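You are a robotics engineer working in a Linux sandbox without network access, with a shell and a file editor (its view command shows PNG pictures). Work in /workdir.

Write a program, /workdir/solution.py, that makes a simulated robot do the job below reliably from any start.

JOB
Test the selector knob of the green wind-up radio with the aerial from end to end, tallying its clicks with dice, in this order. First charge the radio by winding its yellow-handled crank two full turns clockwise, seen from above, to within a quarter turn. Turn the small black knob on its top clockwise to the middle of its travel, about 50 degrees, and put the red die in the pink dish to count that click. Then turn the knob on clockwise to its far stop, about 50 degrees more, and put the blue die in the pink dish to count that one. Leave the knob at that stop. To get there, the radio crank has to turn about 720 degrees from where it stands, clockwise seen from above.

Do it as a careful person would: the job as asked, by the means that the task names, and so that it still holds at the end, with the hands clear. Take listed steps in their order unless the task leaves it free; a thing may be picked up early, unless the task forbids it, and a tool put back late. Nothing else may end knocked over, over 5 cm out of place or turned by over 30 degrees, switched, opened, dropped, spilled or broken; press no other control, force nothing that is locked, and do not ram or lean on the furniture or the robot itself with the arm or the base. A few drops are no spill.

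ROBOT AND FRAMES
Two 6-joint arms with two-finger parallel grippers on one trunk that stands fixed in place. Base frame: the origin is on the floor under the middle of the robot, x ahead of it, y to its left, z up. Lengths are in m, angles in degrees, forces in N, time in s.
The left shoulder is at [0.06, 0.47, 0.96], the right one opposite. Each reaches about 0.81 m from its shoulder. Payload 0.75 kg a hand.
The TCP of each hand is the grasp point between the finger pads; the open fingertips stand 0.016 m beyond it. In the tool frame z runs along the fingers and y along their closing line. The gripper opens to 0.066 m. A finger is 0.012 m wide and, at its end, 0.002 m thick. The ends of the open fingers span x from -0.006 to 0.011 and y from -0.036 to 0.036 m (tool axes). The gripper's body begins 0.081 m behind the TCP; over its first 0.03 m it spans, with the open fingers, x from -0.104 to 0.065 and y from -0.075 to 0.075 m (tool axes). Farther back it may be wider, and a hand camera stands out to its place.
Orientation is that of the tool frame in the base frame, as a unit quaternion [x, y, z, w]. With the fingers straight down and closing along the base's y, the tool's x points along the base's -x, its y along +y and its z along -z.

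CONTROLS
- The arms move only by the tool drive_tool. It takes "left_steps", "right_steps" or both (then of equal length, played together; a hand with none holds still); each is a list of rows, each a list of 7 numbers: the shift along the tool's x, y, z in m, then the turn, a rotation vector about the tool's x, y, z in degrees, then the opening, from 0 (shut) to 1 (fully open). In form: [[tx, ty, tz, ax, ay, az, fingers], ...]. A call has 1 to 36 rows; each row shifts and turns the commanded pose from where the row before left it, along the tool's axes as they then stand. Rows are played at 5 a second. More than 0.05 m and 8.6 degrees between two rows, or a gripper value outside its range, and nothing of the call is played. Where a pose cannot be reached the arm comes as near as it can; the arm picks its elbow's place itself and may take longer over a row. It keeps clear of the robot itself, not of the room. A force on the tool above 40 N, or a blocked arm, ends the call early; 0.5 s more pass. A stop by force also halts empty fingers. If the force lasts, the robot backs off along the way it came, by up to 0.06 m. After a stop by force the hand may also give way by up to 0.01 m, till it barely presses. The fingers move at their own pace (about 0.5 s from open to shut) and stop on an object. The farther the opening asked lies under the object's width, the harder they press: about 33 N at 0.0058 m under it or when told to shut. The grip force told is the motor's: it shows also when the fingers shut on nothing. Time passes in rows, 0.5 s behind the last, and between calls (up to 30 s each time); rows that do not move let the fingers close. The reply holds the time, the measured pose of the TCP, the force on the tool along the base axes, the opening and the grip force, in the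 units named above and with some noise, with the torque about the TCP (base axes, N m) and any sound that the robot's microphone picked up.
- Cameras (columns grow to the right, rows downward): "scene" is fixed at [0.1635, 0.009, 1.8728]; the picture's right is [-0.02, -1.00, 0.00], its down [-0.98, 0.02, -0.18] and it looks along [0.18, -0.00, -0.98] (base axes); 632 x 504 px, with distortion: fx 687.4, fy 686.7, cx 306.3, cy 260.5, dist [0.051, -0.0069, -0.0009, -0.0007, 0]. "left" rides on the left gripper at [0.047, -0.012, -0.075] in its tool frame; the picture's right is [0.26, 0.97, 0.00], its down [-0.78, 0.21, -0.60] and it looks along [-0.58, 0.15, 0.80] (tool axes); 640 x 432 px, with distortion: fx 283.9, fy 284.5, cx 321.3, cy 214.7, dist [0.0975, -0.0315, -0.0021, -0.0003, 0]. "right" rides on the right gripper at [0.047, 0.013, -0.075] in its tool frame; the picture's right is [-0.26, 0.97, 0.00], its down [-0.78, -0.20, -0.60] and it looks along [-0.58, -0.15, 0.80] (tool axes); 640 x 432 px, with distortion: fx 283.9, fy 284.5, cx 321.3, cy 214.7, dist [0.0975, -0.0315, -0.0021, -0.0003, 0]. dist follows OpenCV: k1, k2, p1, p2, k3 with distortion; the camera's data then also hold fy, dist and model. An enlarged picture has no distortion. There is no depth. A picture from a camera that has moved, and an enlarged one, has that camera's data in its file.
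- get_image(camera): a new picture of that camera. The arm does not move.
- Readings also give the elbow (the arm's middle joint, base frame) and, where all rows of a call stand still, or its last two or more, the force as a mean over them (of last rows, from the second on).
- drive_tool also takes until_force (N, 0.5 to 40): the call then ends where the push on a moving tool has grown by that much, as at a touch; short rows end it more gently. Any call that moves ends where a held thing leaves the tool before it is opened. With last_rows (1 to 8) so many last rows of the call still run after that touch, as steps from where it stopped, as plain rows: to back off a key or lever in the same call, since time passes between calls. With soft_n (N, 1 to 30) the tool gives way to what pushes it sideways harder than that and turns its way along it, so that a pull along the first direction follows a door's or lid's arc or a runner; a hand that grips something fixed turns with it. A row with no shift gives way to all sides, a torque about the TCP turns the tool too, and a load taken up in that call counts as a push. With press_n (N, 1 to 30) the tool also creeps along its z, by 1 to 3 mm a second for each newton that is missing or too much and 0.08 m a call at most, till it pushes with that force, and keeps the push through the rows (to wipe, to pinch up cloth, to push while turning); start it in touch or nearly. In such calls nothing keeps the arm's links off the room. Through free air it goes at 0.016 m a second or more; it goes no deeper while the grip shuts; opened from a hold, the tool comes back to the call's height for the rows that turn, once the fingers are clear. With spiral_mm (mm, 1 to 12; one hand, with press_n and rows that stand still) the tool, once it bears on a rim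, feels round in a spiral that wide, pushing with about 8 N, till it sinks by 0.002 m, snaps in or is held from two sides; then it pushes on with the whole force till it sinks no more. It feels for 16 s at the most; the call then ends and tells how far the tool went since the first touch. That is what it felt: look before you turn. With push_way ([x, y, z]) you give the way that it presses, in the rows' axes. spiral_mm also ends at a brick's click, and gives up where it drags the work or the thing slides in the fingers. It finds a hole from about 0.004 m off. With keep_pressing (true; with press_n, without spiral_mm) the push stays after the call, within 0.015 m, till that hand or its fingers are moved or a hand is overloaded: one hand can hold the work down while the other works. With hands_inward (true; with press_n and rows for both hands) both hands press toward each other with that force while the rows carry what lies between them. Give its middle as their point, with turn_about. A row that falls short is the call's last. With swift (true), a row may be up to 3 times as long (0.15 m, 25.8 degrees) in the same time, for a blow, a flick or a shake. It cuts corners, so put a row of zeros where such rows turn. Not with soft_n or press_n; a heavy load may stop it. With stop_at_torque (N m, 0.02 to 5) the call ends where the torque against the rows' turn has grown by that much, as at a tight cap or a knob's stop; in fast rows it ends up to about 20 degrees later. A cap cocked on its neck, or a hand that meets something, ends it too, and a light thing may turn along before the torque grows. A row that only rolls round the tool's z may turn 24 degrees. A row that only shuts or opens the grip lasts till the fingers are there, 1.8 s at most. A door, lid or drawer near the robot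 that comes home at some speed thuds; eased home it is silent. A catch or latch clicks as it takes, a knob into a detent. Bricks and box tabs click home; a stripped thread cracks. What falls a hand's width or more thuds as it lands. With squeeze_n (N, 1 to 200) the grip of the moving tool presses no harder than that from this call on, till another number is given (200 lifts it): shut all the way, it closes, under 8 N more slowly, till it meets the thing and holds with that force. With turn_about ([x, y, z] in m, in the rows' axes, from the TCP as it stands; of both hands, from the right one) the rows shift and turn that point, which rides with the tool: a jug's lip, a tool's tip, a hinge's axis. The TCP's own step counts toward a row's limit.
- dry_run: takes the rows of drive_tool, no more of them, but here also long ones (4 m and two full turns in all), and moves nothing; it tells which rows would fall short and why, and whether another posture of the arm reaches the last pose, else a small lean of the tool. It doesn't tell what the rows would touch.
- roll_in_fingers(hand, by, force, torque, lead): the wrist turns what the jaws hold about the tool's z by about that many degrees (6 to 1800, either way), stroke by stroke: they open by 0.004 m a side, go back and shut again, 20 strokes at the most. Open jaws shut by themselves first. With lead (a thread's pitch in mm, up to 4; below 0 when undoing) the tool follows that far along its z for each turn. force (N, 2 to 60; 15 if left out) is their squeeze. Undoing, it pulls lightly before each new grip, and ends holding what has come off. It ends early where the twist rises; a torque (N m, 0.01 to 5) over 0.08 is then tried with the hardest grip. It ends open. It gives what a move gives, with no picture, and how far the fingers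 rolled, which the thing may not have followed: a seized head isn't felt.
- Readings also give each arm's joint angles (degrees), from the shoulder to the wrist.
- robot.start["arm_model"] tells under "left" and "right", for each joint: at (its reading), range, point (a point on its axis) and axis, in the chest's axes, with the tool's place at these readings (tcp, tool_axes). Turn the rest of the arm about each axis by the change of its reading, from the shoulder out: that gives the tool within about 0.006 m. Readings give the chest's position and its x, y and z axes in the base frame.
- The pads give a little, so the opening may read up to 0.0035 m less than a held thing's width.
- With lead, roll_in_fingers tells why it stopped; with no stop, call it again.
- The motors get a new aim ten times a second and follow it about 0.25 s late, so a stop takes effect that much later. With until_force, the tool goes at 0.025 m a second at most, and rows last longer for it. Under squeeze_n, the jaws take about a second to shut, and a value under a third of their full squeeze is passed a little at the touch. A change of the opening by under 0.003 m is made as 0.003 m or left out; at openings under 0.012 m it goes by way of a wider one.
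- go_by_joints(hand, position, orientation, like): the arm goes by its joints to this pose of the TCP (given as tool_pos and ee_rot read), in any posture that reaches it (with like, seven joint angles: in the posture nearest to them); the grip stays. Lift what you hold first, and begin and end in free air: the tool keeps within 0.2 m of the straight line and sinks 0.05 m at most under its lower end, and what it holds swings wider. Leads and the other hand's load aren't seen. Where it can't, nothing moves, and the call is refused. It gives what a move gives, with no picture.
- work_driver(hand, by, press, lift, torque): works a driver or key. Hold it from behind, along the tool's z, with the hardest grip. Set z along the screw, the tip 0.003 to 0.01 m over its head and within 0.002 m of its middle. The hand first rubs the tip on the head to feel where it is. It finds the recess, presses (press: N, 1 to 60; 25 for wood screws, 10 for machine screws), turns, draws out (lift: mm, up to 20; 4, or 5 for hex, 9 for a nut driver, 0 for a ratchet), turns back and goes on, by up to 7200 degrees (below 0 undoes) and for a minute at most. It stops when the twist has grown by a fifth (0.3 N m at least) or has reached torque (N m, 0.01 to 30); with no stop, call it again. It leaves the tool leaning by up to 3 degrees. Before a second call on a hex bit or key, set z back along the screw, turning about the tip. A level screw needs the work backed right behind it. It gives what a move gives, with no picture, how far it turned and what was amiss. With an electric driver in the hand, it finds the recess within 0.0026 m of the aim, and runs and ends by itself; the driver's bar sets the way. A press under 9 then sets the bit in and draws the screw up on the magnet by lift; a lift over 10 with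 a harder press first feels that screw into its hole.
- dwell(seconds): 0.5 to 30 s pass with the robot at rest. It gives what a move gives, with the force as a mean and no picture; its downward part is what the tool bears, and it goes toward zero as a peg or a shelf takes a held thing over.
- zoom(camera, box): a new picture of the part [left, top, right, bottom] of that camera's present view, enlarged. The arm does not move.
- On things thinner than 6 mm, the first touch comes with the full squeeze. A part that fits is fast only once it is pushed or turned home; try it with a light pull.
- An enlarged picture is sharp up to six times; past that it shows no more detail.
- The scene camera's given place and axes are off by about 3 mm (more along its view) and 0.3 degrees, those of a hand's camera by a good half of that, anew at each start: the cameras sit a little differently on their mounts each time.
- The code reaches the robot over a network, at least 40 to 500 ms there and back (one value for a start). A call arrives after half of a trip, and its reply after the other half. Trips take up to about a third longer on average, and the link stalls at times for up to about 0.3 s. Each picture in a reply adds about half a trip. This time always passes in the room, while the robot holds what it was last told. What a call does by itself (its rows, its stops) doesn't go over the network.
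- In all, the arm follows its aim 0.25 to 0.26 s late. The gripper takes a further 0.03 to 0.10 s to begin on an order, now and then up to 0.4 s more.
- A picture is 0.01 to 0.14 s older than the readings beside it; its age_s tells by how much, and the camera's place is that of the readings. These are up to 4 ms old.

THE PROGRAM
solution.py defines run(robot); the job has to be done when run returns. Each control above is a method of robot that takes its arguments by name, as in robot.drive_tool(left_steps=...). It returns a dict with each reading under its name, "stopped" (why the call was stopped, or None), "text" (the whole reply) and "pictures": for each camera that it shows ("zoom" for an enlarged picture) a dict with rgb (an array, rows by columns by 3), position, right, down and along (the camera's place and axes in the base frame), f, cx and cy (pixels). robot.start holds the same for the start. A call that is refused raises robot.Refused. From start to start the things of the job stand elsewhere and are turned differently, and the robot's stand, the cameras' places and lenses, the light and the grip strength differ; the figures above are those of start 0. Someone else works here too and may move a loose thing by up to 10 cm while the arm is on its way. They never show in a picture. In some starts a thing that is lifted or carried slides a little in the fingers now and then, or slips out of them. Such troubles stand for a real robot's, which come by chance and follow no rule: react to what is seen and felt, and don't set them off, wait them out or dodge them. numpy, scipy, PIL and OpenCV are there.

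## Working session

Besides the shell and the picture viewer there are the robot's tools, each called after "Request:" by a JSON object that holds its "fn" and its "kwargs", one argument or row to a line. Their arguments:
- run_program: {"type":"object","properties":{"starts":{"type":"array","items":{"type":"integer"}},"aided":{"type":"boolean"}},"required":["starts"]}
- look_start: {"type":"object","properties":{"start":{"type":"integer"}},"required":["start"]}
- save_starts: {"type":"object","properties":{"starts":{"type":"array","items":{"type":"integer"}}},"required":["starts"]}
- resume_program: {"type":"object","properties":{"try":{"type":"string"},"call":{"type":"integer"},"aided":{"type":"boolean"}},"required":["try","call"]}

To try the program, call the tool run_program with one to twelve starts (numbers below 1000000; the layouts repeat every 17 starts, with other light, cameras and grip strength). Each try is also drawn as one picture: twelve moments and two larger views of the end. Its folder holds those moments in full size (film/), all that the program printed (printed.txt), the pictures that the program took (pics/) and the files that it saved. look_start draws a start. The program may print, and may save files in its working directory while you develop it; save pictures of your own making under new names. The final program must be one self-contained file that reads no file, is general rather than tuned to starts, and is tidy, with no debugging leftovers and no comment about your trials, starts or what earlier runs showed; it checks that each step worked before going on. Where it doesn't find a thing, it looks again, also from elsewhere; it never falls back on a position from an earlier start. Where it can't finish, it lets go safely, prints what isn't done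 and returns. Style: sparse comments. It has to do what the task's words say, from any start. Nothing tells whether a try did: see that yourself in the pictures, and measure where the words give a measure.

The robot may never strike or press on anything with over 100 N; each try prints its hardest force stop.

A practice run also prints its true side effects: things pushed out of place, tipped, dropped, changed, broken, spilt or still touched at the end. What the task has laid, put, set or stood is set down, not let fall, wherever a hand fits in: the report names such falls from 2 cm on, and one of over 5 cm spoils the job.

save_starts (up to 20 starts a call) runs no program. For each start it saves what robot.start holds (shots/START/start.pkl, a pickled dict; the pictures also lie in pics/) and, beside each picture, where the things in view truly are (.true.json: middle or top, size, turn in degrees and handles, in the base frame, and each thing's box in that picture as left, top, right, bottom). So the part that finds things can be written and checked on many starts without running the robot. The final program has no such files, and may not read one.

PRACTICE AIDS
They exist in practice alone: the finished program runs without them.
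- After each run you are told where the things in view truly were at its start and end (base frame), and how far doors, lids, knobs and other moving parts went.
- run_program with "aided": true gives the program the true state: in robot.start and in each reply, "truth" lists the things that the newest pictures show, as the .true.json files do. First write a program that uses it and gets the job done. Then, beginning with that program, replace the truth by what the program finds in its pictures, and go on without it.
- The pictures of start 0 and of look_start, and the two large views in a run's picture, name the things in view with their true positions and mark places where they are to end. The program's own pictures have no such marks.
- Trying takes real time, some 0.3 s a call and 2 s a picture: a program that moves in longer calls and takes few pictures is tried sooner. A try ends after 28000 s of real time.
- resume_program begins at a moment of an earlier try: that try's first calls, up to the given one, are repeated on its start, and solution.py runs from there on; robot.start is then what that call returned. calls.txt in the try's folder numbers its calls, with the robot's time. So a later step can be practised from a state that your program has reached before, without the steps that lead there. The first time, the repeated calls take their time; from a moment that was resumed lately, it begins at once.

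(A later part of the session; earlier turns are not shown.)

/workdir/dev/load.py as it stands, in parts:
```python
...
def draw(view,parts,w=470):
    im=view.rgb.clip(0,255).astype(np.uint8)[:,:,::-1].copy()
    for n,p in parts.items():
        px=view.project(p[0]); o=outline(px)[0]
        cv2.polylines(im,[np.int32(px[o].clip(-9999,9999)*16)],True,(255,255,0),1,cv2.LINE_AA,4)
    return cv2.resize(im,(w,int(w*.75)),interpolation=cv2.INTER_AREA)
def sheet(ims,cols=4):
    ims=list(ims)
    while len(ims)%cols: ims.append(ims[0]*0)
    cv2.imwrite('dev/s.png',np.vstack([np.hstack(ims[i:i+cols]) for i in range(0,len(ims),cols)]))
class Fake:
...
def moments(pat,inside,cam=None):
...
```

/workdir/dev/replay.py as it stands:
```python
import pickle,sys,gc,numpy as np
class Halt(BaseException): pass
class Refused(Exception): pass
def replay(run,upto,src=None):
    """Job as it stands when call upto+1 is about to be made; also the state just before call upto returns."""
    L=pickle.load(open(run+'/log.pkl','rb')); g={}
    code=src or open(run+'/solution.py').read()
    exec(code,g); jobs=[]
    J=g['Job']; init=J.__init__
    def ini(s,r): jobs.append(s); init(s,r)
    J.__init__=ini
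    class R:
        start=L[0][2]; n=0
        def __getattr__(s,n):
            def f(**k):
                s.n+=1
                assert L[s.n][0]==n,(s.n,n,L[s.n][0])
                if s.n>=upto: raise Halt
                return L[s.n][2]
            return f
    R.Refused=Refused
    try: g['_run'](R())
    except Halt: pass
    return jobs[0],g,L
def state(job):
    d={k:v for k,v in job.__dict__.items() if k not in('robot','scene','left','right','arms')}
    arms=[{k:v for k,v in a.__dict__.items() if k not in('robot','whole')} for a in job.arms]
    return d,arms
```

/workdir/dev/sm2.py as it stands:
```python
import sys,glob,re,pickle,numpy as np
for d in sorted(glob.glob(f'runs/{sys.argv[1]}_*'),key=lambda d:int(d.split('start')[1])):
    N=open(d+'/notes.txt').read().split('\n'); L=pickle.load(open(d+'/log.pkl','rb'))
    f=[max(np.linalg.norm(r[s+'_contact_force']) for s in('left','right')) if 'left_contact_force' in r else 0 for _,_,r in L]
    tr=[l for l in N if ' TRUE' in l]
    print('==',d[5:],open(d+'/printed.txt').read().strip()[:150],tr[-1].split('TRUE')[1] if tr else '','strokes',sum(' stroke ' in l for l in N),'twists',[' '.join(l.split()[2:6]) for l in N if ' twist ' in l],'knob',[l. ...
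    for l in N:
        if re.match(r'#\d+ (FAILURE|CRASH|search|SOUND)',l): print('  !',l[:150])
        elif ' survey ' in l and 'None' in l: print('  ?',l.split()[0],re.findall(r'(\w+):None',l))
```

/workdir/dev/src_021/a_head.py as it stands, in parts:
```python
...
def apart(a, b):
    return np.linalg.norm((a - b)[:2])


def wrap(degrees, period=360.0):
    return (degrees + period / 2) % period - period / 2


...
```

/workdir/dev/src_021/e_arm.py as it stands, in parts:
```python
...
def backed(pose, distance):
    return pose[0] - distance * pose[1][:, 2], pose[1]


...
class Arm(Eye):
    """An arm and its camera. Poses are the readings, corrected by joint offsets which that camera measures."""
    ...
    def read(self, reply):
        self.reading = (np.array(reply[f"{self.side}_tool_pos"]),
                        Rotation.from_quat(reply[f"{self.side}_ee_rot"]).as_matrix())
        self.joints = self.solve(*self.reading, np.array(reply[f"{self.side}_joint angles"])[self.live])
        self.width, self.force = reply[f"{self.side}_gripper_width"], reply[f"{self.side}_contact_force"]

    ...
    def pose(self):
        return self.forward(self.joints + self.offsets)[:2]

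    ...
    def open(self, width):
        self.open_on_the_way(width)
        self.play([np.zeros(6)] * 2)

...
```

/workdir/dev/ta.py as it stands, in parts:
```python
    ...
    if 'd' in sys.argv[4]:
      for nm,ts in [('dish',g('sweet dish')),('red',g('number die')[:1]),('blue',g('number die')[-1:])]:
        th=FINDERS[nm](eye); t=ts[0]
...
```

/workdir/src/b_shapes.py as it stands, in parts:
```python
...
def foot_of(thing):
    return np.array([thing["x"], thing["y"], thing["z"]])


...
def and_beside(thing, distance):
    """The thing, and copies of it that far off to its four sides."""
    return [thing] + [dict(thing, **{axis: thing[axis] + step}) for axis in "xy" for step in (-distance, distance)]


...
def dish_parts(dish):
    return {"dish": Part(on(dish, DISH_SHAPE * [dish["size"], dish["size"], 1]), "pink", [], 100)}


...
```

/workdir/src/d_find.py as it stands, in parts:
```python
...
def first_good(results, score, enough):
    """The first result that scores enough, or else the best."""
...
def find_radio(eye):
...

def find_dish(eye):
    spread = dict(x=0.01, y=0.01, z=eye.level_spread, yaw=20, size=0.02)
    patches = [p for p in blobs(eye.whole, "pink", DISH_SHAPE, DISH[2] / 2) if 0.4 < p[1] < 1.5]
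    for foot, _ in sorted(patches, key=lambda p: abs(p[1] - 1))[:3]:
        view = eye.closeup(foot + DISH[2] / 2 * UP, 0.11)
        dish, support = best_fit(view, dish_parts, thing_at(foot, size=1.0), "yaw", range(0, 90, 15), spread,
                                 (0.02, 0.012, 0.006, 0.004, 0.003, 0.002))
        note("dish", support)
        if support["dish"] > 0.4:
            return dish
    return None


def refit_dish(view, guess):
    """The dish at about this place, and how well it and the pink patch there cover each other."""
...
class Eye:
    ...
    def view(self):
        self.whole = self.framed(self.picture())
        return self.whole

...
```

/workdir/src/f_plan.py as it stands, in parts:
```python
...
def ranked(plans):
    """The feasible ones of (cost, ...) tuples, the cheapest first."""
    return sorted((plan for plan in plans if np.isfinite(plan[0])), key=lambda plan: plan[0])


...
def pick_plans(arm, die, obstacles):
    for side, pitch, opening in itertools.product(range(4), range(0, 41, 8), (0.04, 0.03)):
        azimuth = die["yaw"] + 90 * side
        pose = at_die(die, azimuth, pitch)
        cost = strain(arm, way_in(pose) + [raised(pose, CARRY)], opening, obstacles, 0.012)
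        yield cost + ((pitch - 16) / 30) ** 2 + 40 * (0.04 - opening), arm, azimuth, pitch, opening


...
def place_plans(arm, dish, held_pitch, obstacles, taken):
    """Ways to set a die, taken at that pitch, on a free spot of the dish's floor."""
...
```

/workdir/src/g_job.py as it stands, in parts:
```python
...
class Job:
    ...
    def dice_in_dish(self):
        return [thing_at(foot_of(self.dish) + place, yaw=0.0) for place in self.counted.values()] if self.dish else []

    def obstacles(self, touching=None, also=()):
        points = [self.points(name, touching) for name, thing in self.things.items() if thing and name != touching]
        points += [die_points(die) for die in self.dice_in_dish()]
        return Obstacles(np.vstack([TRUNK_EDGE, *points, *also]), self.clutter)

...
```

```bash
cd /workdir && export OMP_NUM_THREADS=1 OPENBLAS_NUM_THREADS=1 && python3 dev/sm2.py 022 | cut -c1-330; echo; grep -v 'sight right' runs/022_start29/notes.txt | cut -c1-200
```

```text
== 022_start19 Done.  [538.0 -135.0 -4.9 720.3 100.0] strokes 10 twists ['right 0 34 4', 'right 1 26 -4'] knob ['51.6', '-1.7', '-2.1', '-49.1'] maxF 33 @ 298 []
  ! #9 SOUND shift radio [39.9 -66.4 0.0]
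  ! #9 FAILURE there is no clear way to hold the radio
  ! #178 SOUND shift red [-14.4 -41.8 0.0]
  ! #183 FAILURE the red die is not seen where it was
  ! #199 search red (422 35 747 y-18.9)
  ! #203 search red (422 35 747 y-18.9)
  ! #217 SOUND shift dish [0.0 0.0 0.0]
  ! #238 SOUND shift radio [50.4 -53.7 0.0]
  ! #241 FAILURE the radio is not seen where it was
  ! #252 search radio (545 -100 750 y-3.5 c-90.8 k1.1)
  ! #256 search radio (546 -100 750 y-3.4 c-90.9 k1.8)
  ! #292 SOUND shift dish [-60.9 10.6 0.0]
== 022_start20 Done.  [491.0 -82.0 -4.1 714.4 100.0] strokes 10 twists ['right 0 34 4', 'left 0 34 -4'] knob ['48.8', '0.68', '0.13', '-51.6'] maxF 30 @ 289 []
  ! #10 SOUND shift radio [63.8 -29.9 0.0]
  ! #14 FAILURE the radio is not seen where it was
  ! #27 search radio (497 -48 750 y0.8 c-90.7 k54.6)
  ! #31 search radio (497 -47 750 y0.9 c-90.7 k54.5)
  ! #198 SOUND shift red [47.4 -58.6 0.0]
  ! #202 FAILURE the red die is not seen where it was
  ! #218 search red (274 188 745 y40.7)
  ! #222 search red (274 188 744 y40.4)
  ! #237 SOUND shift dish [29.2 -29.4 0.0]
  ! #258 SOUND shift radio [67.8 61.2 0.0]
  ! #261 FAILURE the radio is not seen where it was
  ! #272 search radio (496 -53 750 y-2.5 c-85.1 k4.7)
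  ! #276 search radio (496 -53 750 y-2.5 c-85.0 k3.5)
  ! #319 SOUND shift dish [-17.4 -40.3 0.0]
== 022_start22 Stopped, as there is no clear way to take the blue die to the dish. Not done: put the blue die in the dish; see that the red die is still in the dish;  [543.0 -134.0 -3.5 722.8 100.0] strokes 10 twists ['right 0 34 4', 'right 1 26 -4'] knob ['51.6', '-1.1', '-0.64', '-49.1'] maxF 39 @ 14 []
  ! #11 SOUND shift radio [33.4 -41.7 0.0]
  ! #15 FAILURE the radio is not seen where it was
  ! #29 search radio (552 -99 750 y2.9 c-90.6 k52.5)
  ! #33 search radio (549 -95 750 y4.4 c-90.7 k52.6)
  ! #201 SOUND shift red [-58.2 -24.1 0.0]
  ! #206 FAILURE the red die is not seen where it was
  ! #222 search red (407 130 749 y61.5)
  ! #226 search red (406 130 750 y-28.1)
  ! #238 SOUND shift dish [38.2 47.4 0.0]
  ! #261 SOUND shift radio [-21.5 -63.2 0.0]
  ! #264 FAILURE the radio is not seen where it was
  ! #275 search radio (547 -102 750 y-2.1 c-92.8 k0.6)
  ! #279 search radio (548 -103 750 y-2.1 c-92.8 k1.0)
  ! #304 FAILURE there is no clear way to take the blue die to the dish
  ! #310 FAILURE there is no clear way to take the blue die to the dish
  ! #316 FAILURE there is no clear way to take the blue die to the dish
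  ! #322 FAILURE there is no clear way to take the blue die to the dish
  ! #328 FAILURE there is no clear way to take the blue die to the dish
== 022_start26 Done.  [491.0 -184.0 -3.5 723.5 100.0] strokes 8 twists ['right 0 26 0', 'right 1 26 0'] knob ['51.8', '-1.3', '-1.4', '-48.5'] maxF 38 @ 14 [(17, 'stopped in row 4 (left hand): the force on the tool passed i')]
  ! #11 SOUND shift radio [56.7 -8.9 0.0]
  ! #15 FAILURE the radio is not seen where it was
  ! #30 search radio (502 -142 750 y1.8 c-90.9 k53.0)
  ! #34 search radio (502 -142 750 y1.8 c-91.0 k53.3)
  ! #181 SOUND shift red [-68.4 7.6 0.0]
  ! #185 FAILURE the red die is not seen where it was
  ! #201 search red (404 139 747 y44.9)
  ! #205 search red (404 139 747 y45.1)
  ! #216 SOUND shift dish [-74.9 -17.1 0.0]
  ! #240 SOUND shift radio [51.4 -51.1 0.0]
  ! #243 FAILURE the radio is not seen where it was
  ! #254 search radio (498 -148 750 y-2.4 c-93.9 k1.7)
  ! #258 search radio (497 -148 750 y-2.5 c-93.5 k2.8)
  ! #301 SOUND shift dish [-42.0 -27.5 0.0]
== 022_start29 Stopped, as the radio is not seen where it was. Not done: wind the crank two turns; turn the knob to the middle; put the red die in the dish; turn the  [487.0 -137.0 -6.3 442.1 0.0] strokes 6 twists [] knob [] maxF 27 @ 93 []
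  ! #11 SOUND shift radio [23.6 48.8 0.0]
  ! #40 FAILURE the radio is not seen where it was
  ! #59 search radio (525 -75 750 y-4.0 c-170.6 k49.9)
  ! #63 search radio (520 -75 750 y-4.0 c-170.9 k49.1)
  ! #135 FAILURE the radio slid from under the hand that holds it
  ! #154 FAILURE the radio is not seen where it was
  ! #167 search radio (504 -74 752 y-6.3 c-169.6 k50.4)
  ! #171 search radio (502 -75 751 y-6.2 c-170.0 k49.9)
  ! #192 FAILURE the radio is not seen where it was
  ! #211 search radio (509 -76 750 y-6.8 c-169.8 k50.4)
  ! #215 search radio (507 -80 750 y-6.8 c189.1 k50.8)
  ! #232 FAILURE the radio is not seen where it was

#1 TRUE [500.0 -130.0 -0.0 0.0 0.0]
#8 radio {bo:0.71 ha:0.95 di:1.00 bl:0.67 po:0.93}
#9 dish {di:0.97}
#11 survey {ra:(494 -106 744 y0.2 c-89.7 k50.1) di:(446 132 750 y-8.4) re:(354 170 750 y50.1) bl:(402 39 750 y88.8)}
#11 SOUND shift radio [23.6 48.8 0.0]
#11 hold [-10.0 58.0 70.0] -71.5 50
#14 look left {bo:0.78 ha:0.57 di:0.94 bl:0.76 po:0.86} [-5.2 -0.9 1.7 2.5 2.5 -4.6] (519 -60 750 y0.7 c-90.8 k49.6)
#16 sight left {bo:0.78 ha:0.53 di:0.93 bl:0.95 po:0.43} [-5.2 -0.7 2.1 3.1 3.6 -4.7] (522 -63 750 y1.3 c-90.8 k49.5)
#19 sight left {bo:0.82 ha:0.53 di:0.50 bl:1.00 po:0.36} [-5.0 -0.8 2.0 3.5 3.4 -5.1] (523 -64 751 y1.1 c-90.8 k49.3)
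#22 press [2.2 0.0 0.2] [-0.4 1.3 9.4]
#23 press [1.8 0.0 -0.0] [-0.7 -0.1 16.2]
#24 press [1.2 -0.6 0.0] [8.0 -7.1 20.6]
#27 look right {bo:0.55 ha:1.00 di:0.96 bl:0.76 po:0.93} [2.8 4.2 -4.9 -1.9 -2.8 3.8] (519 -68 750 y1.0 c-95.2 k52.8)
#33 TRUE [501.0 -130.0 0.7 3.7 0.0]
#34 TRUE [501.0 -130.0 0.7 83.2 0.0]
#34 stroke 76.8 2 22 0 [-7.1 10.0 3.0] 11.1 [-14.3 -7.9 8.3] 0.87
#40 FAILURE the radio is not seen where it was
#52 radio {bo:0.72 ha:0.93 di:1.00 bl:0.67 po:0.93}
#53 dish {di:0.99}
#55 survey {ra:(495 -106 744 y0.5 c-173.7 k50.0) di:(446 132 750 y-8.4) re:(354 170 750 y50.0) bl:(402 39 750 y88.8)}
#59 radio {bo:0.74 ha:0.97 di:0.96 bl:0.88 po:1.00}
#59 search radio (525 -75 750 y-4.0 c-170.6 k49.9)
#63 radio {bo:0.79 ha:0.95 di:0.96 bl:1.00 po:0.93}
#63 search radio (520 -75 750 y-4.0 c-170.9 k49.1)
#64 hold [-10.0 52.0 70.0] -68.3 57
#68 look left {bo:0.72 ha:0.93 di:1.00 bl:0.86 po:0.93} [-4.8 -0.7 1.6 3.8 2.6 -6.1] (518 -73 750 y-1.0 c-171.6 k49.4)
#70 sight left {bo:0.87 ha:0.36 di:0.87 bl:0.95 po:1.00} [-4.3 -0.4 2.0 3.7 3.7 -5.4] (518 -72 750 y1.2 c-171.6 k49.4)
#73 sight left {bo:0.81 ha:0.00 di:0.73 bl:1.00 po:0.50} [-4.3 -0.4 2.0 3.8 4.0 -5.4] (519 -72 750 y1.2 c-171.6 k49.5)
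#75 press [0.8 -0.8 -0.2] [-3.2 3.9 10.0]
#76 press [1.1 -1.1 -0.2] [-1.0 2.9 14.1]
#77 press [1.3 -0.4 -0.5] [-6.6 5.6 22.1]
#80 look right {bo:0.70 ha:0.95 di:0.92 bl:0.88 po:0.57} [1.6 4.4 -5.7 -0.0 0.1 2.5] (518 -72 750 y0.3 c-172.5 k49.7)
#88 TRUE [499.0 -131.0 -0.7 148.5 0.0]
#88 stroke 69.1 3 29 0 [-1.1 3.3 3.3] 50.4 [-6.6 -5.4 7.4] 0.24
#98 TRUE [501.0 -130.0 -0.0 144.0 0.0]
#99 TRUE [494.0 -134.0 -3.5 244.0 0.0]
#99 stroke 104.6 0 36 -9 [-3.9 6.6 4.8] 11.7 [-11.6 -7.1 10.7] 0.01
#109 TRUE [494.0 -134.0 -3.5 245.6 0.0]
#110 TRUE [494.0 -134.0 -3.5 270.9 0.0]
#110 stroke 26.5 0 22 0 [-1.9 -0.6 -2.8] 10.8 [-15.7 -14.6 7.3] 0.67
#121 TRUE [490.0 -135.0 -4.8 353.9 0.0]
#121 stroke 84.8 1 22 0 [-0.2 -1.6 1.2] 50.4 [-13.4 -14.7 9.8] 0.16
#131 TRUE [487.0 -137.0 -6.3 442.1 0.0]
#131 stroke 89.2 2 22 0 [-2.4 2.2 1.8] 11.4 [-14.6 -14.1 9.1] 0.36
#135 FAILURE the radio slid from under the hand that holds it
#147 radio {bo:0.90 ha:0.93 di:0.83 bl:0.67 po:0.93}
#148 dish {di:0.98}
#150 survey {ra:(485 -114 743 y-6.1 c-172.3 k50.2) di:(446 132 750 y81.6) re:(354 170 750 y50.7) bl:(402 39 750 y89.0)}
#150 hold [-10.0 58.0 70.0] -70.2 57
#154 look left {bo:0.09 ha:0.38 di:0.00 bl:0.10 po:0.00} [-4.9 -0.5 2.3 3.2 5.4 -5.8] (485 -116 750 y-5.1 c-175.3 k49.6)
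#154 FAILURE the radio is not seen where it was
#160 radio {bo:0.92 ha:0.90 di:0.96 bl:0.67 po:0.93}
#161 dish {di:0.96}
#163 survey {ra:(485 -114 743 y-6.0 c-172.3 k50.1) di:(446 132 750 y-8.4) re:(354 170 750 y50.7) bl:(402 39 750 y-0.8)}
#167 radio {bo:0.79 ha:1.00 di:0.96 bl:1.00 po:1.00}
#167 search radio (504 -74 752 y-6.3 c-169.6 k50.4)
#171 radio {bo:0.76 ha:0.97 di:0.92 bl:1.00 po:1.00}
#171 search radio (502 -75 751 y-6.2 c-170.0 k49.9)
#172 hold [-10.0 52.0 70.0] -67.1 57
#176 look left {bo:0.80 ha:0.97 di:1.00 bl:0.83 po:0.93} [-5.0 -1.7 3.1 4.2 2.2 -6.2] (504 -76 750 y-7.1 c-170.4 k49.7)
#178 sight left {bo:0.27 ha:0.40 di:1.00 bl:0.95 po:0.57} [-4.7 -1.2 3.3 4.7 2.0 -5.4] (511 -73 750 y-9.3 c-170.4 k49.7)
#181 sight left {bo:0.77 ha:0.83 di:0.69 bl:0.90 po:0.50} [-4.5 -1.1 3.4 4.4 2.9 -5.5] (510 -73 750 y-5.0 c-170.4 k49.7)
#185 press [-0.7 -0.0 0.2] [5.3 -4.5 -0.4]
#186 press [-1.4 0.8 -1.3] [1.3 -1.0 6.9]
#187 press [-2.4 1.9 -1.5] [3.9 -4.7 12.0]
#190 look right {bo:0.75 ha:0.97 di:0.91 bl:0.94 po:0.64} [1.4 4.8 -6.5 0.6 0.9 1.2] (508 -75 752 y-5.5 c-170.3 k49.7)
#192 FAILURE the radio is not seen where it was
#204 radio {bo:0.84 ha:0.88 di:0.96 bl:0.67 po:0.93}
#205 dish {di:0.99}
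#207 survey {ra:(485 -114 743 y-6.0 c-172.3 k50.0) di:(446 132 750 y81.6) re:(354 170 750 y49.3) bl:(402 39 750 y-0.9)}
#211 radio {bo:0.74 ha:1.00 di:1.00 bl:0.94 po:1.00}
#211 search radio (509 -76 750 y-6.8 c-169.8 k50.4)
#215 radio {bo:0.68 ha:0.97 di:1.00 bl:0.86 po:1.00}
#215 search radio (507 -80 750 y-6.8 c189.1 k50.8)
#216 hold [-10.0 58.0 70.0] -66.1 57
#220 look left {bo:0.77 ha:0.82 di:1.00 bl:0.73 po:0.93} [-4.6 -1.3 2.9 3.9 1.5 -5.6] (506 -79 750 y-6.8 c189.4 k50.3)
#222 sight left {bo:0.82 ha:0.25 di:0.93 bl:1.00 po:0.50} [-4.2 -0.9 2.9 4.4 2.3 -5.1] (512 -76 750 y-3.7 c189.4 k50.2)
#225 sight left {bo:0.72 ha:0.00 di:0.93 bl:1.00 po:0.50} [-4.2 -0.9 2.8 4.6 2.4 -5.3] (512 -76 750 y-3.7 c189.4 k50.3)
#227 press [-1.0 0.5 0.0] [5.2 -4.8 10.0]
#228 press [-0.9 0.5 -0.3] [8.9 -8.1 13.8]
#229 press [-1.5 1.0 -0.4] [-0.8 0.0 23.8]
#232 look right {bo:0.85 ha:0.97 di:0.92 bl:0.94 po:0.71} [0.8 5.6 -7.1 1.5 1.1 -0.6] (511 -76 750 y-5.0 c189.7 k50.1)
#232 FAILURE the radio is not seen where it was
```

```bash
cd /workdir && export OMP_NUM_THREADS=1 OPENBLAS_NUM_THREADS=1 && for s in 22 26; do head -14 runs/022_start$s/notes.txt | cut -c1-220; python3 - <<E
import pickle,numpy as np
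L=pickle.load(open('runs/022_start$s/log.pkl','rb'))
for i in range(10,21):
    n,k,r=L[i]
    if 'left_tool_pos' in r: print(i,n,len(k.get('left_steps',[])),r['left_tool_pos'],r['left_contact_force'],r['stopped'])
E
done; grep -A12 '^#296' runs/022_start22/notes.txt | cut -c1-250; grep -B8 '^#304 FAIL' runs/022_start22/notes.txt | cut -c1-250
```

```text
#1 TRUE [550.0 -130.0 -0.0 0.0 0.0]
#7 radio {bo:0.72 ha:0.97 di:0.96 bl:0.67 po:0.79}
#8 dish {di:0.91}
#11 survey {ra:(547 -104 750 y0.0 c-89.8 k50.5) di:(506 61 750 y70.8) re:(390 130 750 y-30.4) bl:(422 -64 750 y11.5)}
#11 SOUND shift radio [33.4 -41.7 0.0]
#11 hold [-10.0 52.0 70.0] -62.8 57
#15 look left {bo:0.10 ha:0.40 di:0.00 bl:0.36 po:0.07} [1.3 4.2 -1.2 0.7 -12.3 -5.3] (574 -139 750 y2.8 c-96.2 k54.5)
#15 FAILURE the radio is not seen where it was
#21 radio {bo:0.69 ha:0.97 di:0.96 bl:0.75 po:0.93}
#22 dish {di:0.95}
#25 survey {ra:(547 -104 750 y0.0 c-89.8 k51.4) di:(506 61 750 y70.8) re:(390 130 750 y58.9) bl:(422 -64 750 y11.5)}
#29 radio {bo:0.83 ha:0.97 di:0.88 bl:0.93 po:1.00}
#29 search radio (552 -99 750 y2.9 c-90.6 k52.5)
#33 radio {bo:0.85 ha:0.95 di:0.80 bl:0.86 po:1.00}
12 drive_tool 36 [0.4535, 0.0621, 1.0289] [-17.6, 15.1, -7.0] None
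13 drive_tool 4 [0.5025, 0.0083, 1.017] [-15.6, 12.8, -4.6] None
14 drive_tool 5 [0.5183, -0.0262, 0.9533] [-26.6, 27.4, -5.8] None
16 go_by_joints 0 [0.5185, -0.0264, 0.9537] [-27.0, 26.5, -6.8] None
17 drive_tool 36 [0.3797, 0.6083, 1.0709] [-13.4, -6.6, -8.3] None
18 drive_tool 6 [0.3191, 0.7028, 1.0713] [-10.4, -10.7, -9.6] None
19 go_by_joints 0 [0.3192, 0.704, 1.0687] [-4.8, -2.6, 1.1] None
#1 TRUE [500.0 -180.0 -0.0 0.0 0.0]
#7 radio {bo:0.78 ha:0.97 di:1.00 bl:0.42 po:0.93}
#8 dish {di:0.99}
#11 survey {ra:(502 -149 745 y0.0 c-89.9 k51.1) di:(401 31 750 y17.9) re:(411 138 750 y43.9) bl:(398 -129 750 y-1.2)}
#11 SOUND shift radio [56.7 -8.9 0.0]
#11 hold [-10.0 58.0 70.0] -64.4 57
#15 look left {bo:0.23 ha:0.00 di:0.79 bl:0.67 po:1.00} [-3.8 1.4 0.0 2.4 -5.6 -3.9] (557 -157 750 y2.4 c-89.9 k51.7)
#15 FAILURE the radio is not seen where it was
#22 radio {bo:0.79 ha:0.97 di:1.00 bl:0.42 po:1.00}
#23 dish {di:0.99}
#26 survey {ra:(502 -149 745 y-0.0 c-89.9 k51.2) di:(401 30 750 y17.9) re:(411 138 750 y43.6) bl:(398 -129 750 y-1.1)}
#30 radio {bo:0.83 ha:0.95 di:0.76 bl:0.77 po:1.00}
#30 search radio (502 -142 750 y1.8 c-90.9 k53.0)
#34 radio {bo:0.81 ha:0.97 di:0.88 bl:1.00 po:0.93}
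12 drive_tool 36 [0.372, 0.1252, 1.0494] [-12.6, 13.5, -7.0] None
13 drive_tool 8 [0.4827, 0.0015, 1.0172] [-20.3, 20.1, -6.4] None
14 drive_tool 6 [0.5011, -0.0395, 0.9501] [-25.2, 27.6, -5.7] None
16 go_by_joints 0 [0.5011, -0.0395, 0.9501] [-25.0, 27.3, -6.0] None
17 drive_tool 36 [0.4943, -0.0276, 0.9521] [-21.2, 23.5, -5.5] stopped in row 4 (left hand): the force on the tool passed its limit at 40 N (the readings are from after the stop); the commanded pose is now the measured one
18 drive_tool 36 [0.3809, 0.6047, 1.0662] [-13.2, -6.1, -8.7] None
19 drive_tool 6 [0.3215, 0.7002, 1.0651] [-8.7, -9.0, -7.8] None
20 go_by_joints 0 [0.3195, 0.7023, 1.0657] [-11.1, -9.3, -9.2] None
#291     [1.1 -0.0 -0.0] 22.2
#292 TRUE [543.0 -134.0 -3.5 722.8 100.0]
#292     [0.6 -0.4 -0.1] 22.8
#298 look right {bo:0.87 ha:0.95 di:1.00 bl:0.82 po:0.43} [1.8 0.7 -0.4 -4.6 -0.4 1.9] (548 -102 750 y-2.0 c-93.6 k-50.3)
#299 knob {bo:0.40 ha:0.00 di:0.93 bl:1.00 po:0.71} -49.1
#302 radio {bo:0.65 ha:1.00 di:0.89 bl:0.67 po:0.86}
#303 dish {di:0.92}
#304 survey {ra:(542 -108 750 y-3.4 c-92.7 k-47.3) di:(508 59 750 y70.9) bl:(422 -64 750 y11.8)}
#304 FAILURE there is no clear way to take the blue die to the dish
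```

```bash
cd /workdir && export OMP_NUM_THREADS=1 OPENBLAS_NUM_THREADS=1 && sed -n '/^#226/,/^#261/p' runs/022_start22/notes.txt | cut -c1-200; python3 dev/grab.py 022; cat > dev/t7.py <<'E'
exec(open('dev/load.py').read())
M=[m for m in moments('022','survey','scene') if m[0].startswith('022/22')]
name,job,eye,stack,truth=M[-1]; print(name,job.things,job.counted,job.put)
obs=job.obstacles('blue')
for arm in job.arms:
    picks=ranked(pick_plans(arm,job.things['blue'],obs)); print(arm.side,[(round(p[0],1),round(wrap(p[2])),p[3],p[4]) for p in picks[:6]])
    for pitch in range(0,41,8):
        pl=ranked(place_plans(arm,job.dish,pitch,obs,job.dice_in_dish())); print('  ',pitch,[(round(p[0],1),(p[1]*1000)[:2].tolist(),round(p[2]),p[3]) for p in pl[:2]])
E
python3 dev/t7.py
```

```text
#226 search red (406 130 750 y-28.1)
#227 pick left -118.1 24 0.04
#232 die [-10.8 5.3 -3.1] -0.23 1.00
#235 die [-3.0 -0.2 1.6] 0.29 1.00
#238 grip [-0.7 0.6 -1.9] 17.1
#238 SOUND shift dish [38.2 47.4 0.0]
#241 dish [-10.6 -59.8 -0.4] 2.6 0.91
#243 dish [-12.5 1.4 6.1] -2.5 0.93
#243 place [0.0 0.0 0.0] -21.7 24 17.1
#248 down [-1.6 -0.6 -0.4] 17.1
#254 dish [-2.6 6.9 0.5] 2.0 0.97
#255 seen red [10.7 -5.9 4.0]
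#255 counted {re:[10.7 -5.9 4.0]}
#259 radio {bo:0.72 ha:1.00 di:0.83 bl:0.50 po:0.86}
#260 dish {di:0.94}
#261 survey {ra:(543 -107 750 y-2.9 c-92.7 k2.4) di:(508 59 750 y70.8) bl:(422 -64 750 y11.8)}
Done.
Done.
Stopped, as there is no clear way to take the blue die to the dish. Not done: put the blue die in the dish; see that the red die is still in the dish; take the hands clear.
Stopped, as the radio is not seen where it was. Not done: wind the crank two turns; turn the knob to the middle; put the red die in the dish; turn the knob to its far stop; put the blue die in the dish; see that the red die is still in the dish; take the hands clear.
Done.
022/22#325 {'radio': {'x': np.float64(0.5419313132689739), 'y': np.float64(-0.10780293778812036), 'z': 0.75, 'yaw': np.float64(-3.386419499417416), 'crank': np.float64(-92.72805245762721), 'knob': np.float64(-49.12774846401401)}, 'dish': {'x': np.float64(0.5079445205580292), 'y': np.float64(0.05885330458934152), 'z': 0.75, 'size': np.float64(1.000273001323905), 'yaw': np.float64(70.8866803639441)}, 'blue': {'x': np.float64(0.4219115163692691), 'y': np.float64(-0.06383110390613131), 'z': 0.75, 'colour': 'blue', 'yaw': np.float64(11.503909330467408)}} {'red': array([ 0.0107, -0.0059,  0.004 ])} {'red': array([0., 0., 0.])}
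left [(np.float64(0.4), -78, 32, 0.04), (np.float64(0.8), -78, 32, 0.03), (np.float64(0.9), -78, 40, 0.04), (np.float64(1.0), -78, 24, 0.04), (np.float64(1.3), -78, 40, 0.03), (np.float64(1.4), -78, 24, 0.03)]
   0 [(np.float64(6.2), [0.0, 20.0], -23, 10), (np.float64(11.2), [0.0, 20.0], -3, 10)]
   8 [(np.float64(4.9), [0.0, 20.0], -23, 8), (np.float64(9.6), [0.0, 20.0], -3, 8)]
   16 [(np.float64(8.1), [0.0, 20.0], -23, 16)]
   24 []
   32 []
   40 []
right [(np.float64(0.2), 12, 16, 0.04), (np.float64(0.3), 12, 8, 0.04), (np.float64(0.3), 12, 24, 0.04), (np.float64(0.5), 12, 32, 0.04), (np.float64(0.6), 12, 16, 0.03), (np.float64(0.7), 12, 8, 0.03)]
   0 []
   8 []
   16 []
   24 []
   32 []
   40 []
```

View /workdir/runs/022_start22/film.png

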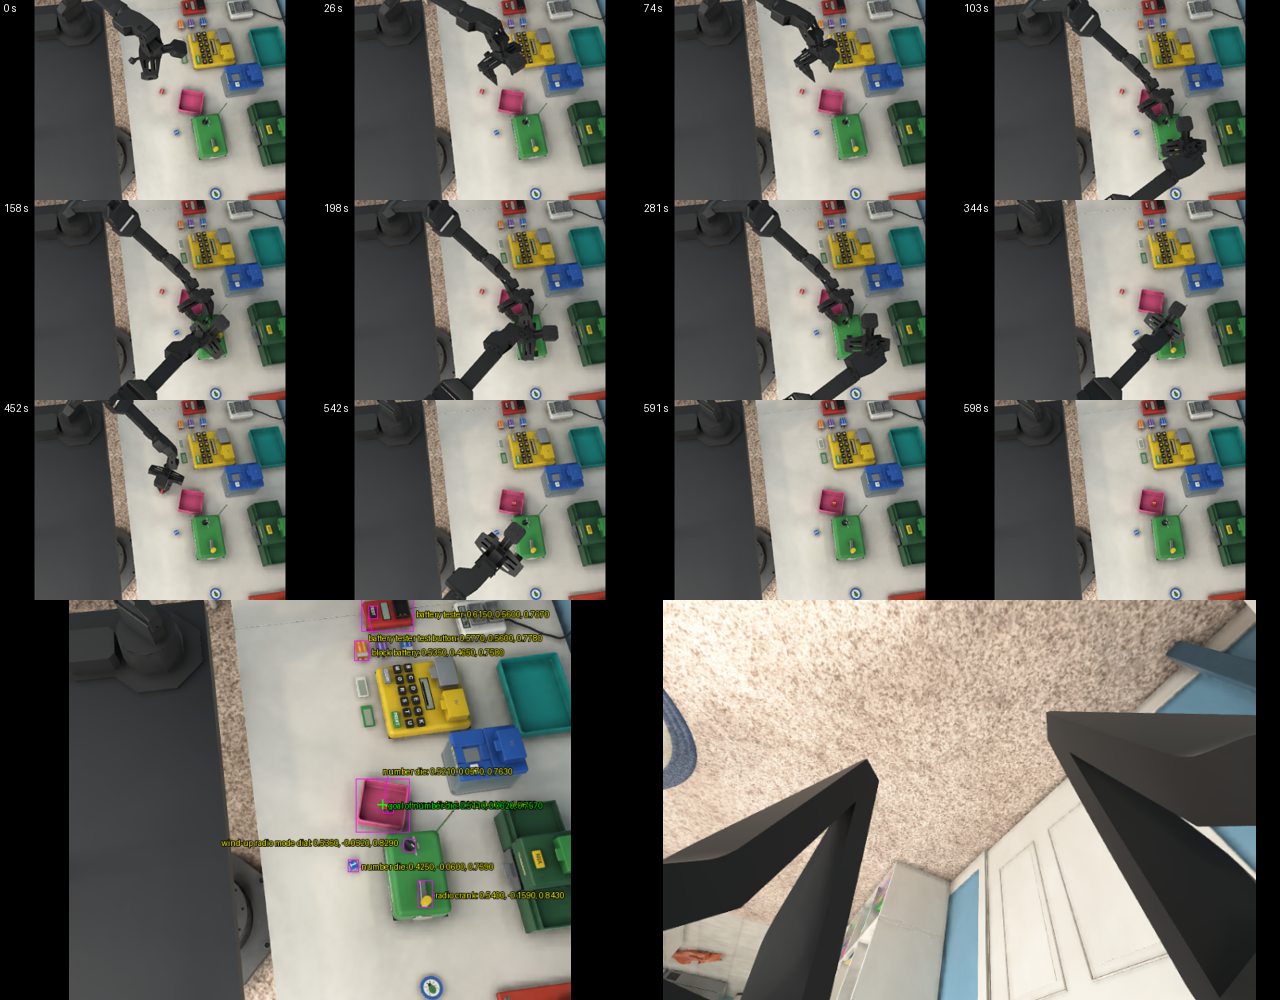

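```bash
cd /workdir && export OMP_NUM_THREADS=1 OPENBLAS_NUM_THREADS=1 && cat > dev/t2.py <<'E'
exec(open('dev/load.py').read())
ims=[]
for name,job,eye,stack,truth in moments('022','deliver'):
    if 'find_dish' in stack: continue
    v=eye.view(); d0=job.dish
    fits=[refit_dish(v,g) for g in and_beside(d0,.035)]
    d,o=first_good(fits,lambda r:r[1],.92)
    d2,o2=refit_dish(v,d); d3,o3=refit_dish(v,d2)
    T=[t for t in truth if t['name']=='sweet dish']; t=np.array(T[0]['centre'])-[0,0,.015] if T else foot_of(d)*np.nan
    print(name,*['%s %.2f'%(((foot_of(a)-t)*1000).round(),b) for a,b in ((d,o),(d2,o2),(d3,o3))])
    im=draw(v,{**dish_parts(d)},400)
    cv2.putText(im,name,(5,25),0,.5,(255,255,255),1); ims.append(im)
sheet(ims[:16],4)
E
python3 dev/t2.py
```

```text
022/19#220 [ 3. -4. -2.] 0.97 [ 3. -4. -2.] 0.97 [ 3. -4. -2.] 0.97
022/19#295 [ 4. -3. -6.] 0.87 [ 5. -3. -7.] 0.87 [ 5. -3. -7.] 0.87
022/19#297 [ 3. -3. -4.] 0.94 [ 3. -3. -4.] 0.94 [ 3. -3. -4.] 0.94
022/20#240 [-6. -4.  1.] 0.97 [-6. -3.  2.] 0.98 [-6. -3.  2.] 0.98
022/20#242 [-6. -1.  1.] 0.94 [-6. -1.  1.] 0.94 [-6. -1.  1.] 0.94
022/20#322 [ 4.  1. -0.] 0.90 [ 4.  1. -0.] 0.90 [ 4.  1. -0.] 0.90
022/20#324 [ 3.  2. -1.] 0.95 [ 3.  2. -1.] 0.95 [ 3.  2. -1.] 0.95
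022/22#241 [ 25. -16.  -0.] 0.91 [ 12. -17.   4.] 0.97 [ 10. -16.   5.] 0.97
022/22#243 [ 12. -14.   6.] 0.93 [  1. -10.   6.] 0.97 [  0. -10.   6.] 0.97
022/26#219 [-33.  -4.   0.] 0.56 [-22.  -3.  -9.] 0.63 [ -6.  -5. -26.] 0.69
022/26#223 [-4.  5. -1.] 0.96 [-4.  5. -1.] 0.96 [-4.  5. -1.] 0.96
022/26#304 [ 10. -23.   0.] 0.40 [ 10. -23.   0.] 0.40 [ 10. -23.   0.] 0.40
022/26#308 [ 1.  5. -1.] 0.95 [ 1.  5. -1.] 0.95 [ 1.  5. -1.] 0.95
```

View /workdir/dev/s.png

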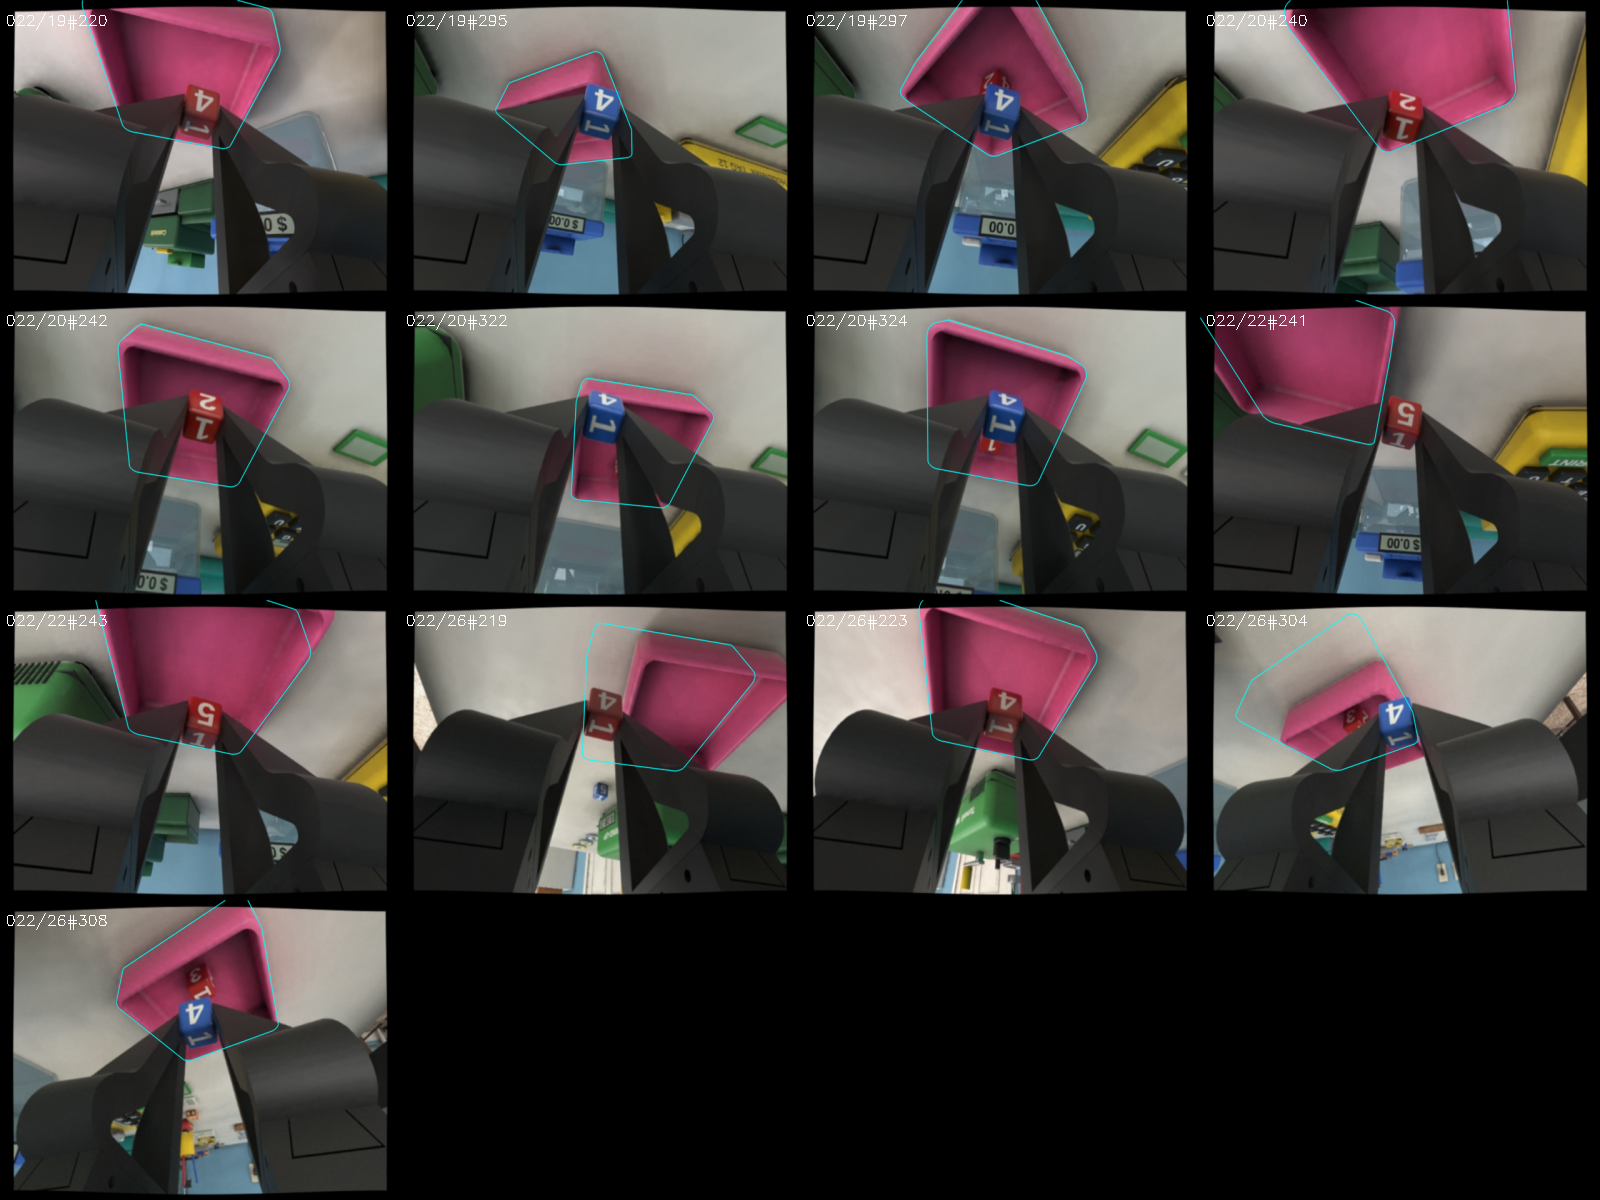

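```bash
cd /workdir && export OMP_NUM_THREADS=1 OPENBLAS_NUM_THREADS=1 && cat > dev/t8.py <<'E'
exec(open('dev/load.py').read())
from collections import defaultdict
for pat in ('021','022'):
    R=defaultdict(list)
    for name,job,arm,stack,truth in moments(pat,'sight_radio'):
        R[name.split('#')[0],arm.side].append(np.linalg.norm(arm.pose[0]-arm.reading[0])*1000)
    for k in sorted({k[0] for k in R}): print(k,*[f'{s} first {R[k,s][0]:.0f} max {max(R[k,s]):.0f} last {R[k,s][-1]:.0f} ' for s in ('left','right') if R[k,s]])
    prev=None
    for name,job,eye,stack,truth in moments(pat,'survey','scene'):
        if job.things.get('radio'):
            eye.view(); r=find_radio(eye)
            print(name.split('/')[1],'%.0f'%(apart(foot_of(r),foot_of(job.radio))*1000) if r else None,end='; ')
    print()
# phantom force against reach
rows=[]
for d in glob.glob('runs/02[12]_*'):
    L=pickle.load(open(d+'/log.pkl','rb')); F=Fake(None); F.start=L[0][2]; A={s:Arm(F,s) for s in('left','right')}
    for n,k,r in L:
        if n=='drive_tool':
            s='left' if 'left_steps' in k else 'right'; a=A[s]; a.read(r)
            if a.reading[0][2]>.92: rows.append((a.span-np.linalg.norm(backed(a.reading,a.hand_length)[0]-a.shoulder),np.linalg.norm(a.force)))
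rows=np.array(rows)
for lo,hi in zip((0,.008,.012,.02,.03,.045,.06,.1),(.008,.012,.02,.03,.045,.06,.1,1)):
    m=(rows[:,0]>=lo)&(rows[:,0]<hi)
    if m.any(): print(lo,hi,m.sum(),np.percentile(rows[m,1],[50,100]).round())
E
python3 dev/t8.py
```

```text
021/19 left first 13 max 13 last 5  right first 6 max 8 last 5 
021/20 left first 6 max 11 last 2  right first 7 max 9 last 6 
021/21 left first 7 max 7 last 7  right first 5 max 6 last 4 
021/24 left first 4 max 4 last 4  right first 6 max 6 last 5 
021/28 left first 5 max 6 last 6  right first 4 max 7 last 5 
021/29 left first 9 max 9 last 6  right first 6 max 8 last 7 
021/32 left first 8 max 9 last 9  right first 13 max 13 last 6 
021/33 left first 5 max 5 last 3  right first 4 max 7 last 2 
021/59 left first 9 max 11 last 11  right first 10 max 10 last 5 
021/61 left first 23 max 23 last 18  right first 10 max 14 last 10 
19#142 4; 19#167 3; 19#197 0; 19#221 4; 19#257 0; 20#22 1; 20#169 5; 20#194 3; 20#222 0; 20#248 2; 21#125 6; 21#154 6; 21#183 0; 21#207 6; 24#127 2; 24#152 4; 24#183 0; 24#211 4; 28#123 3; 28#149 4; 28#179 0; 28#204 5; 29#33 1; 29#147 6; 29#173 6; 29#205 0; 29#214 0; 29#219 0; 29#244 6; 29#271 0; 29#280 0; 32#125 10; 32#150 7; 32#180 0; 32#204 8; 33#125 5; 33#151 5; 33#180 0; 33#204 5; 59#128 12; 59#168 None; 59#228 6; 59#273 None; 61#122 5; 61#148 2; 61#177 0; 61#205 4; 
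022/19 left first 13 max 13 last 7  right first 6 max 9 last 6 
022/20 left first 8 max 8 last 2  right first 7 max 8 last 6 
022/22 left first 12 max 13 last 13  right first 8 max 14 last 9 
022/26 left first 8 max 8 last 7  right first 8 max 8 last 7 
022/29 left first 49 max 49 last 41  right first 34 max 41 last 28 
19#12 78; 19#149 6; 19#174 4; 19#190 1; 19#235 0; 19#245 74; 19#278 5; 20#19 70; 20#169 5; 20#194 2; 20#209 0; 20#255 0; 20#265 91; 20#304 3; 22#20 53; 22#170 8; 22#196 7; 22#213 0; 22#258 0; 22#268 67; 22#301 9; 22#307 0; 22#313 0; 22#319 0; 22#325 0; 26#21 57; 26#148 8; 26#176 5; 26#192 0; 26#237 0; 26#247 72; 26#284 7; 29#51 48; 29#146 38; 29#159 0; 29#203 45; 
0.008 0.012 1 [39. 39.]
0.012 0.02 2 [35. 38.]
0.02 0.03 1 [21. 21.]
0.03 0.045 5 [28. 29.]
0.045 0.06 8 [23. 27.]
0.06 0.1 77 [19. 25.]
0.1 1 578 [15. 21.]
```

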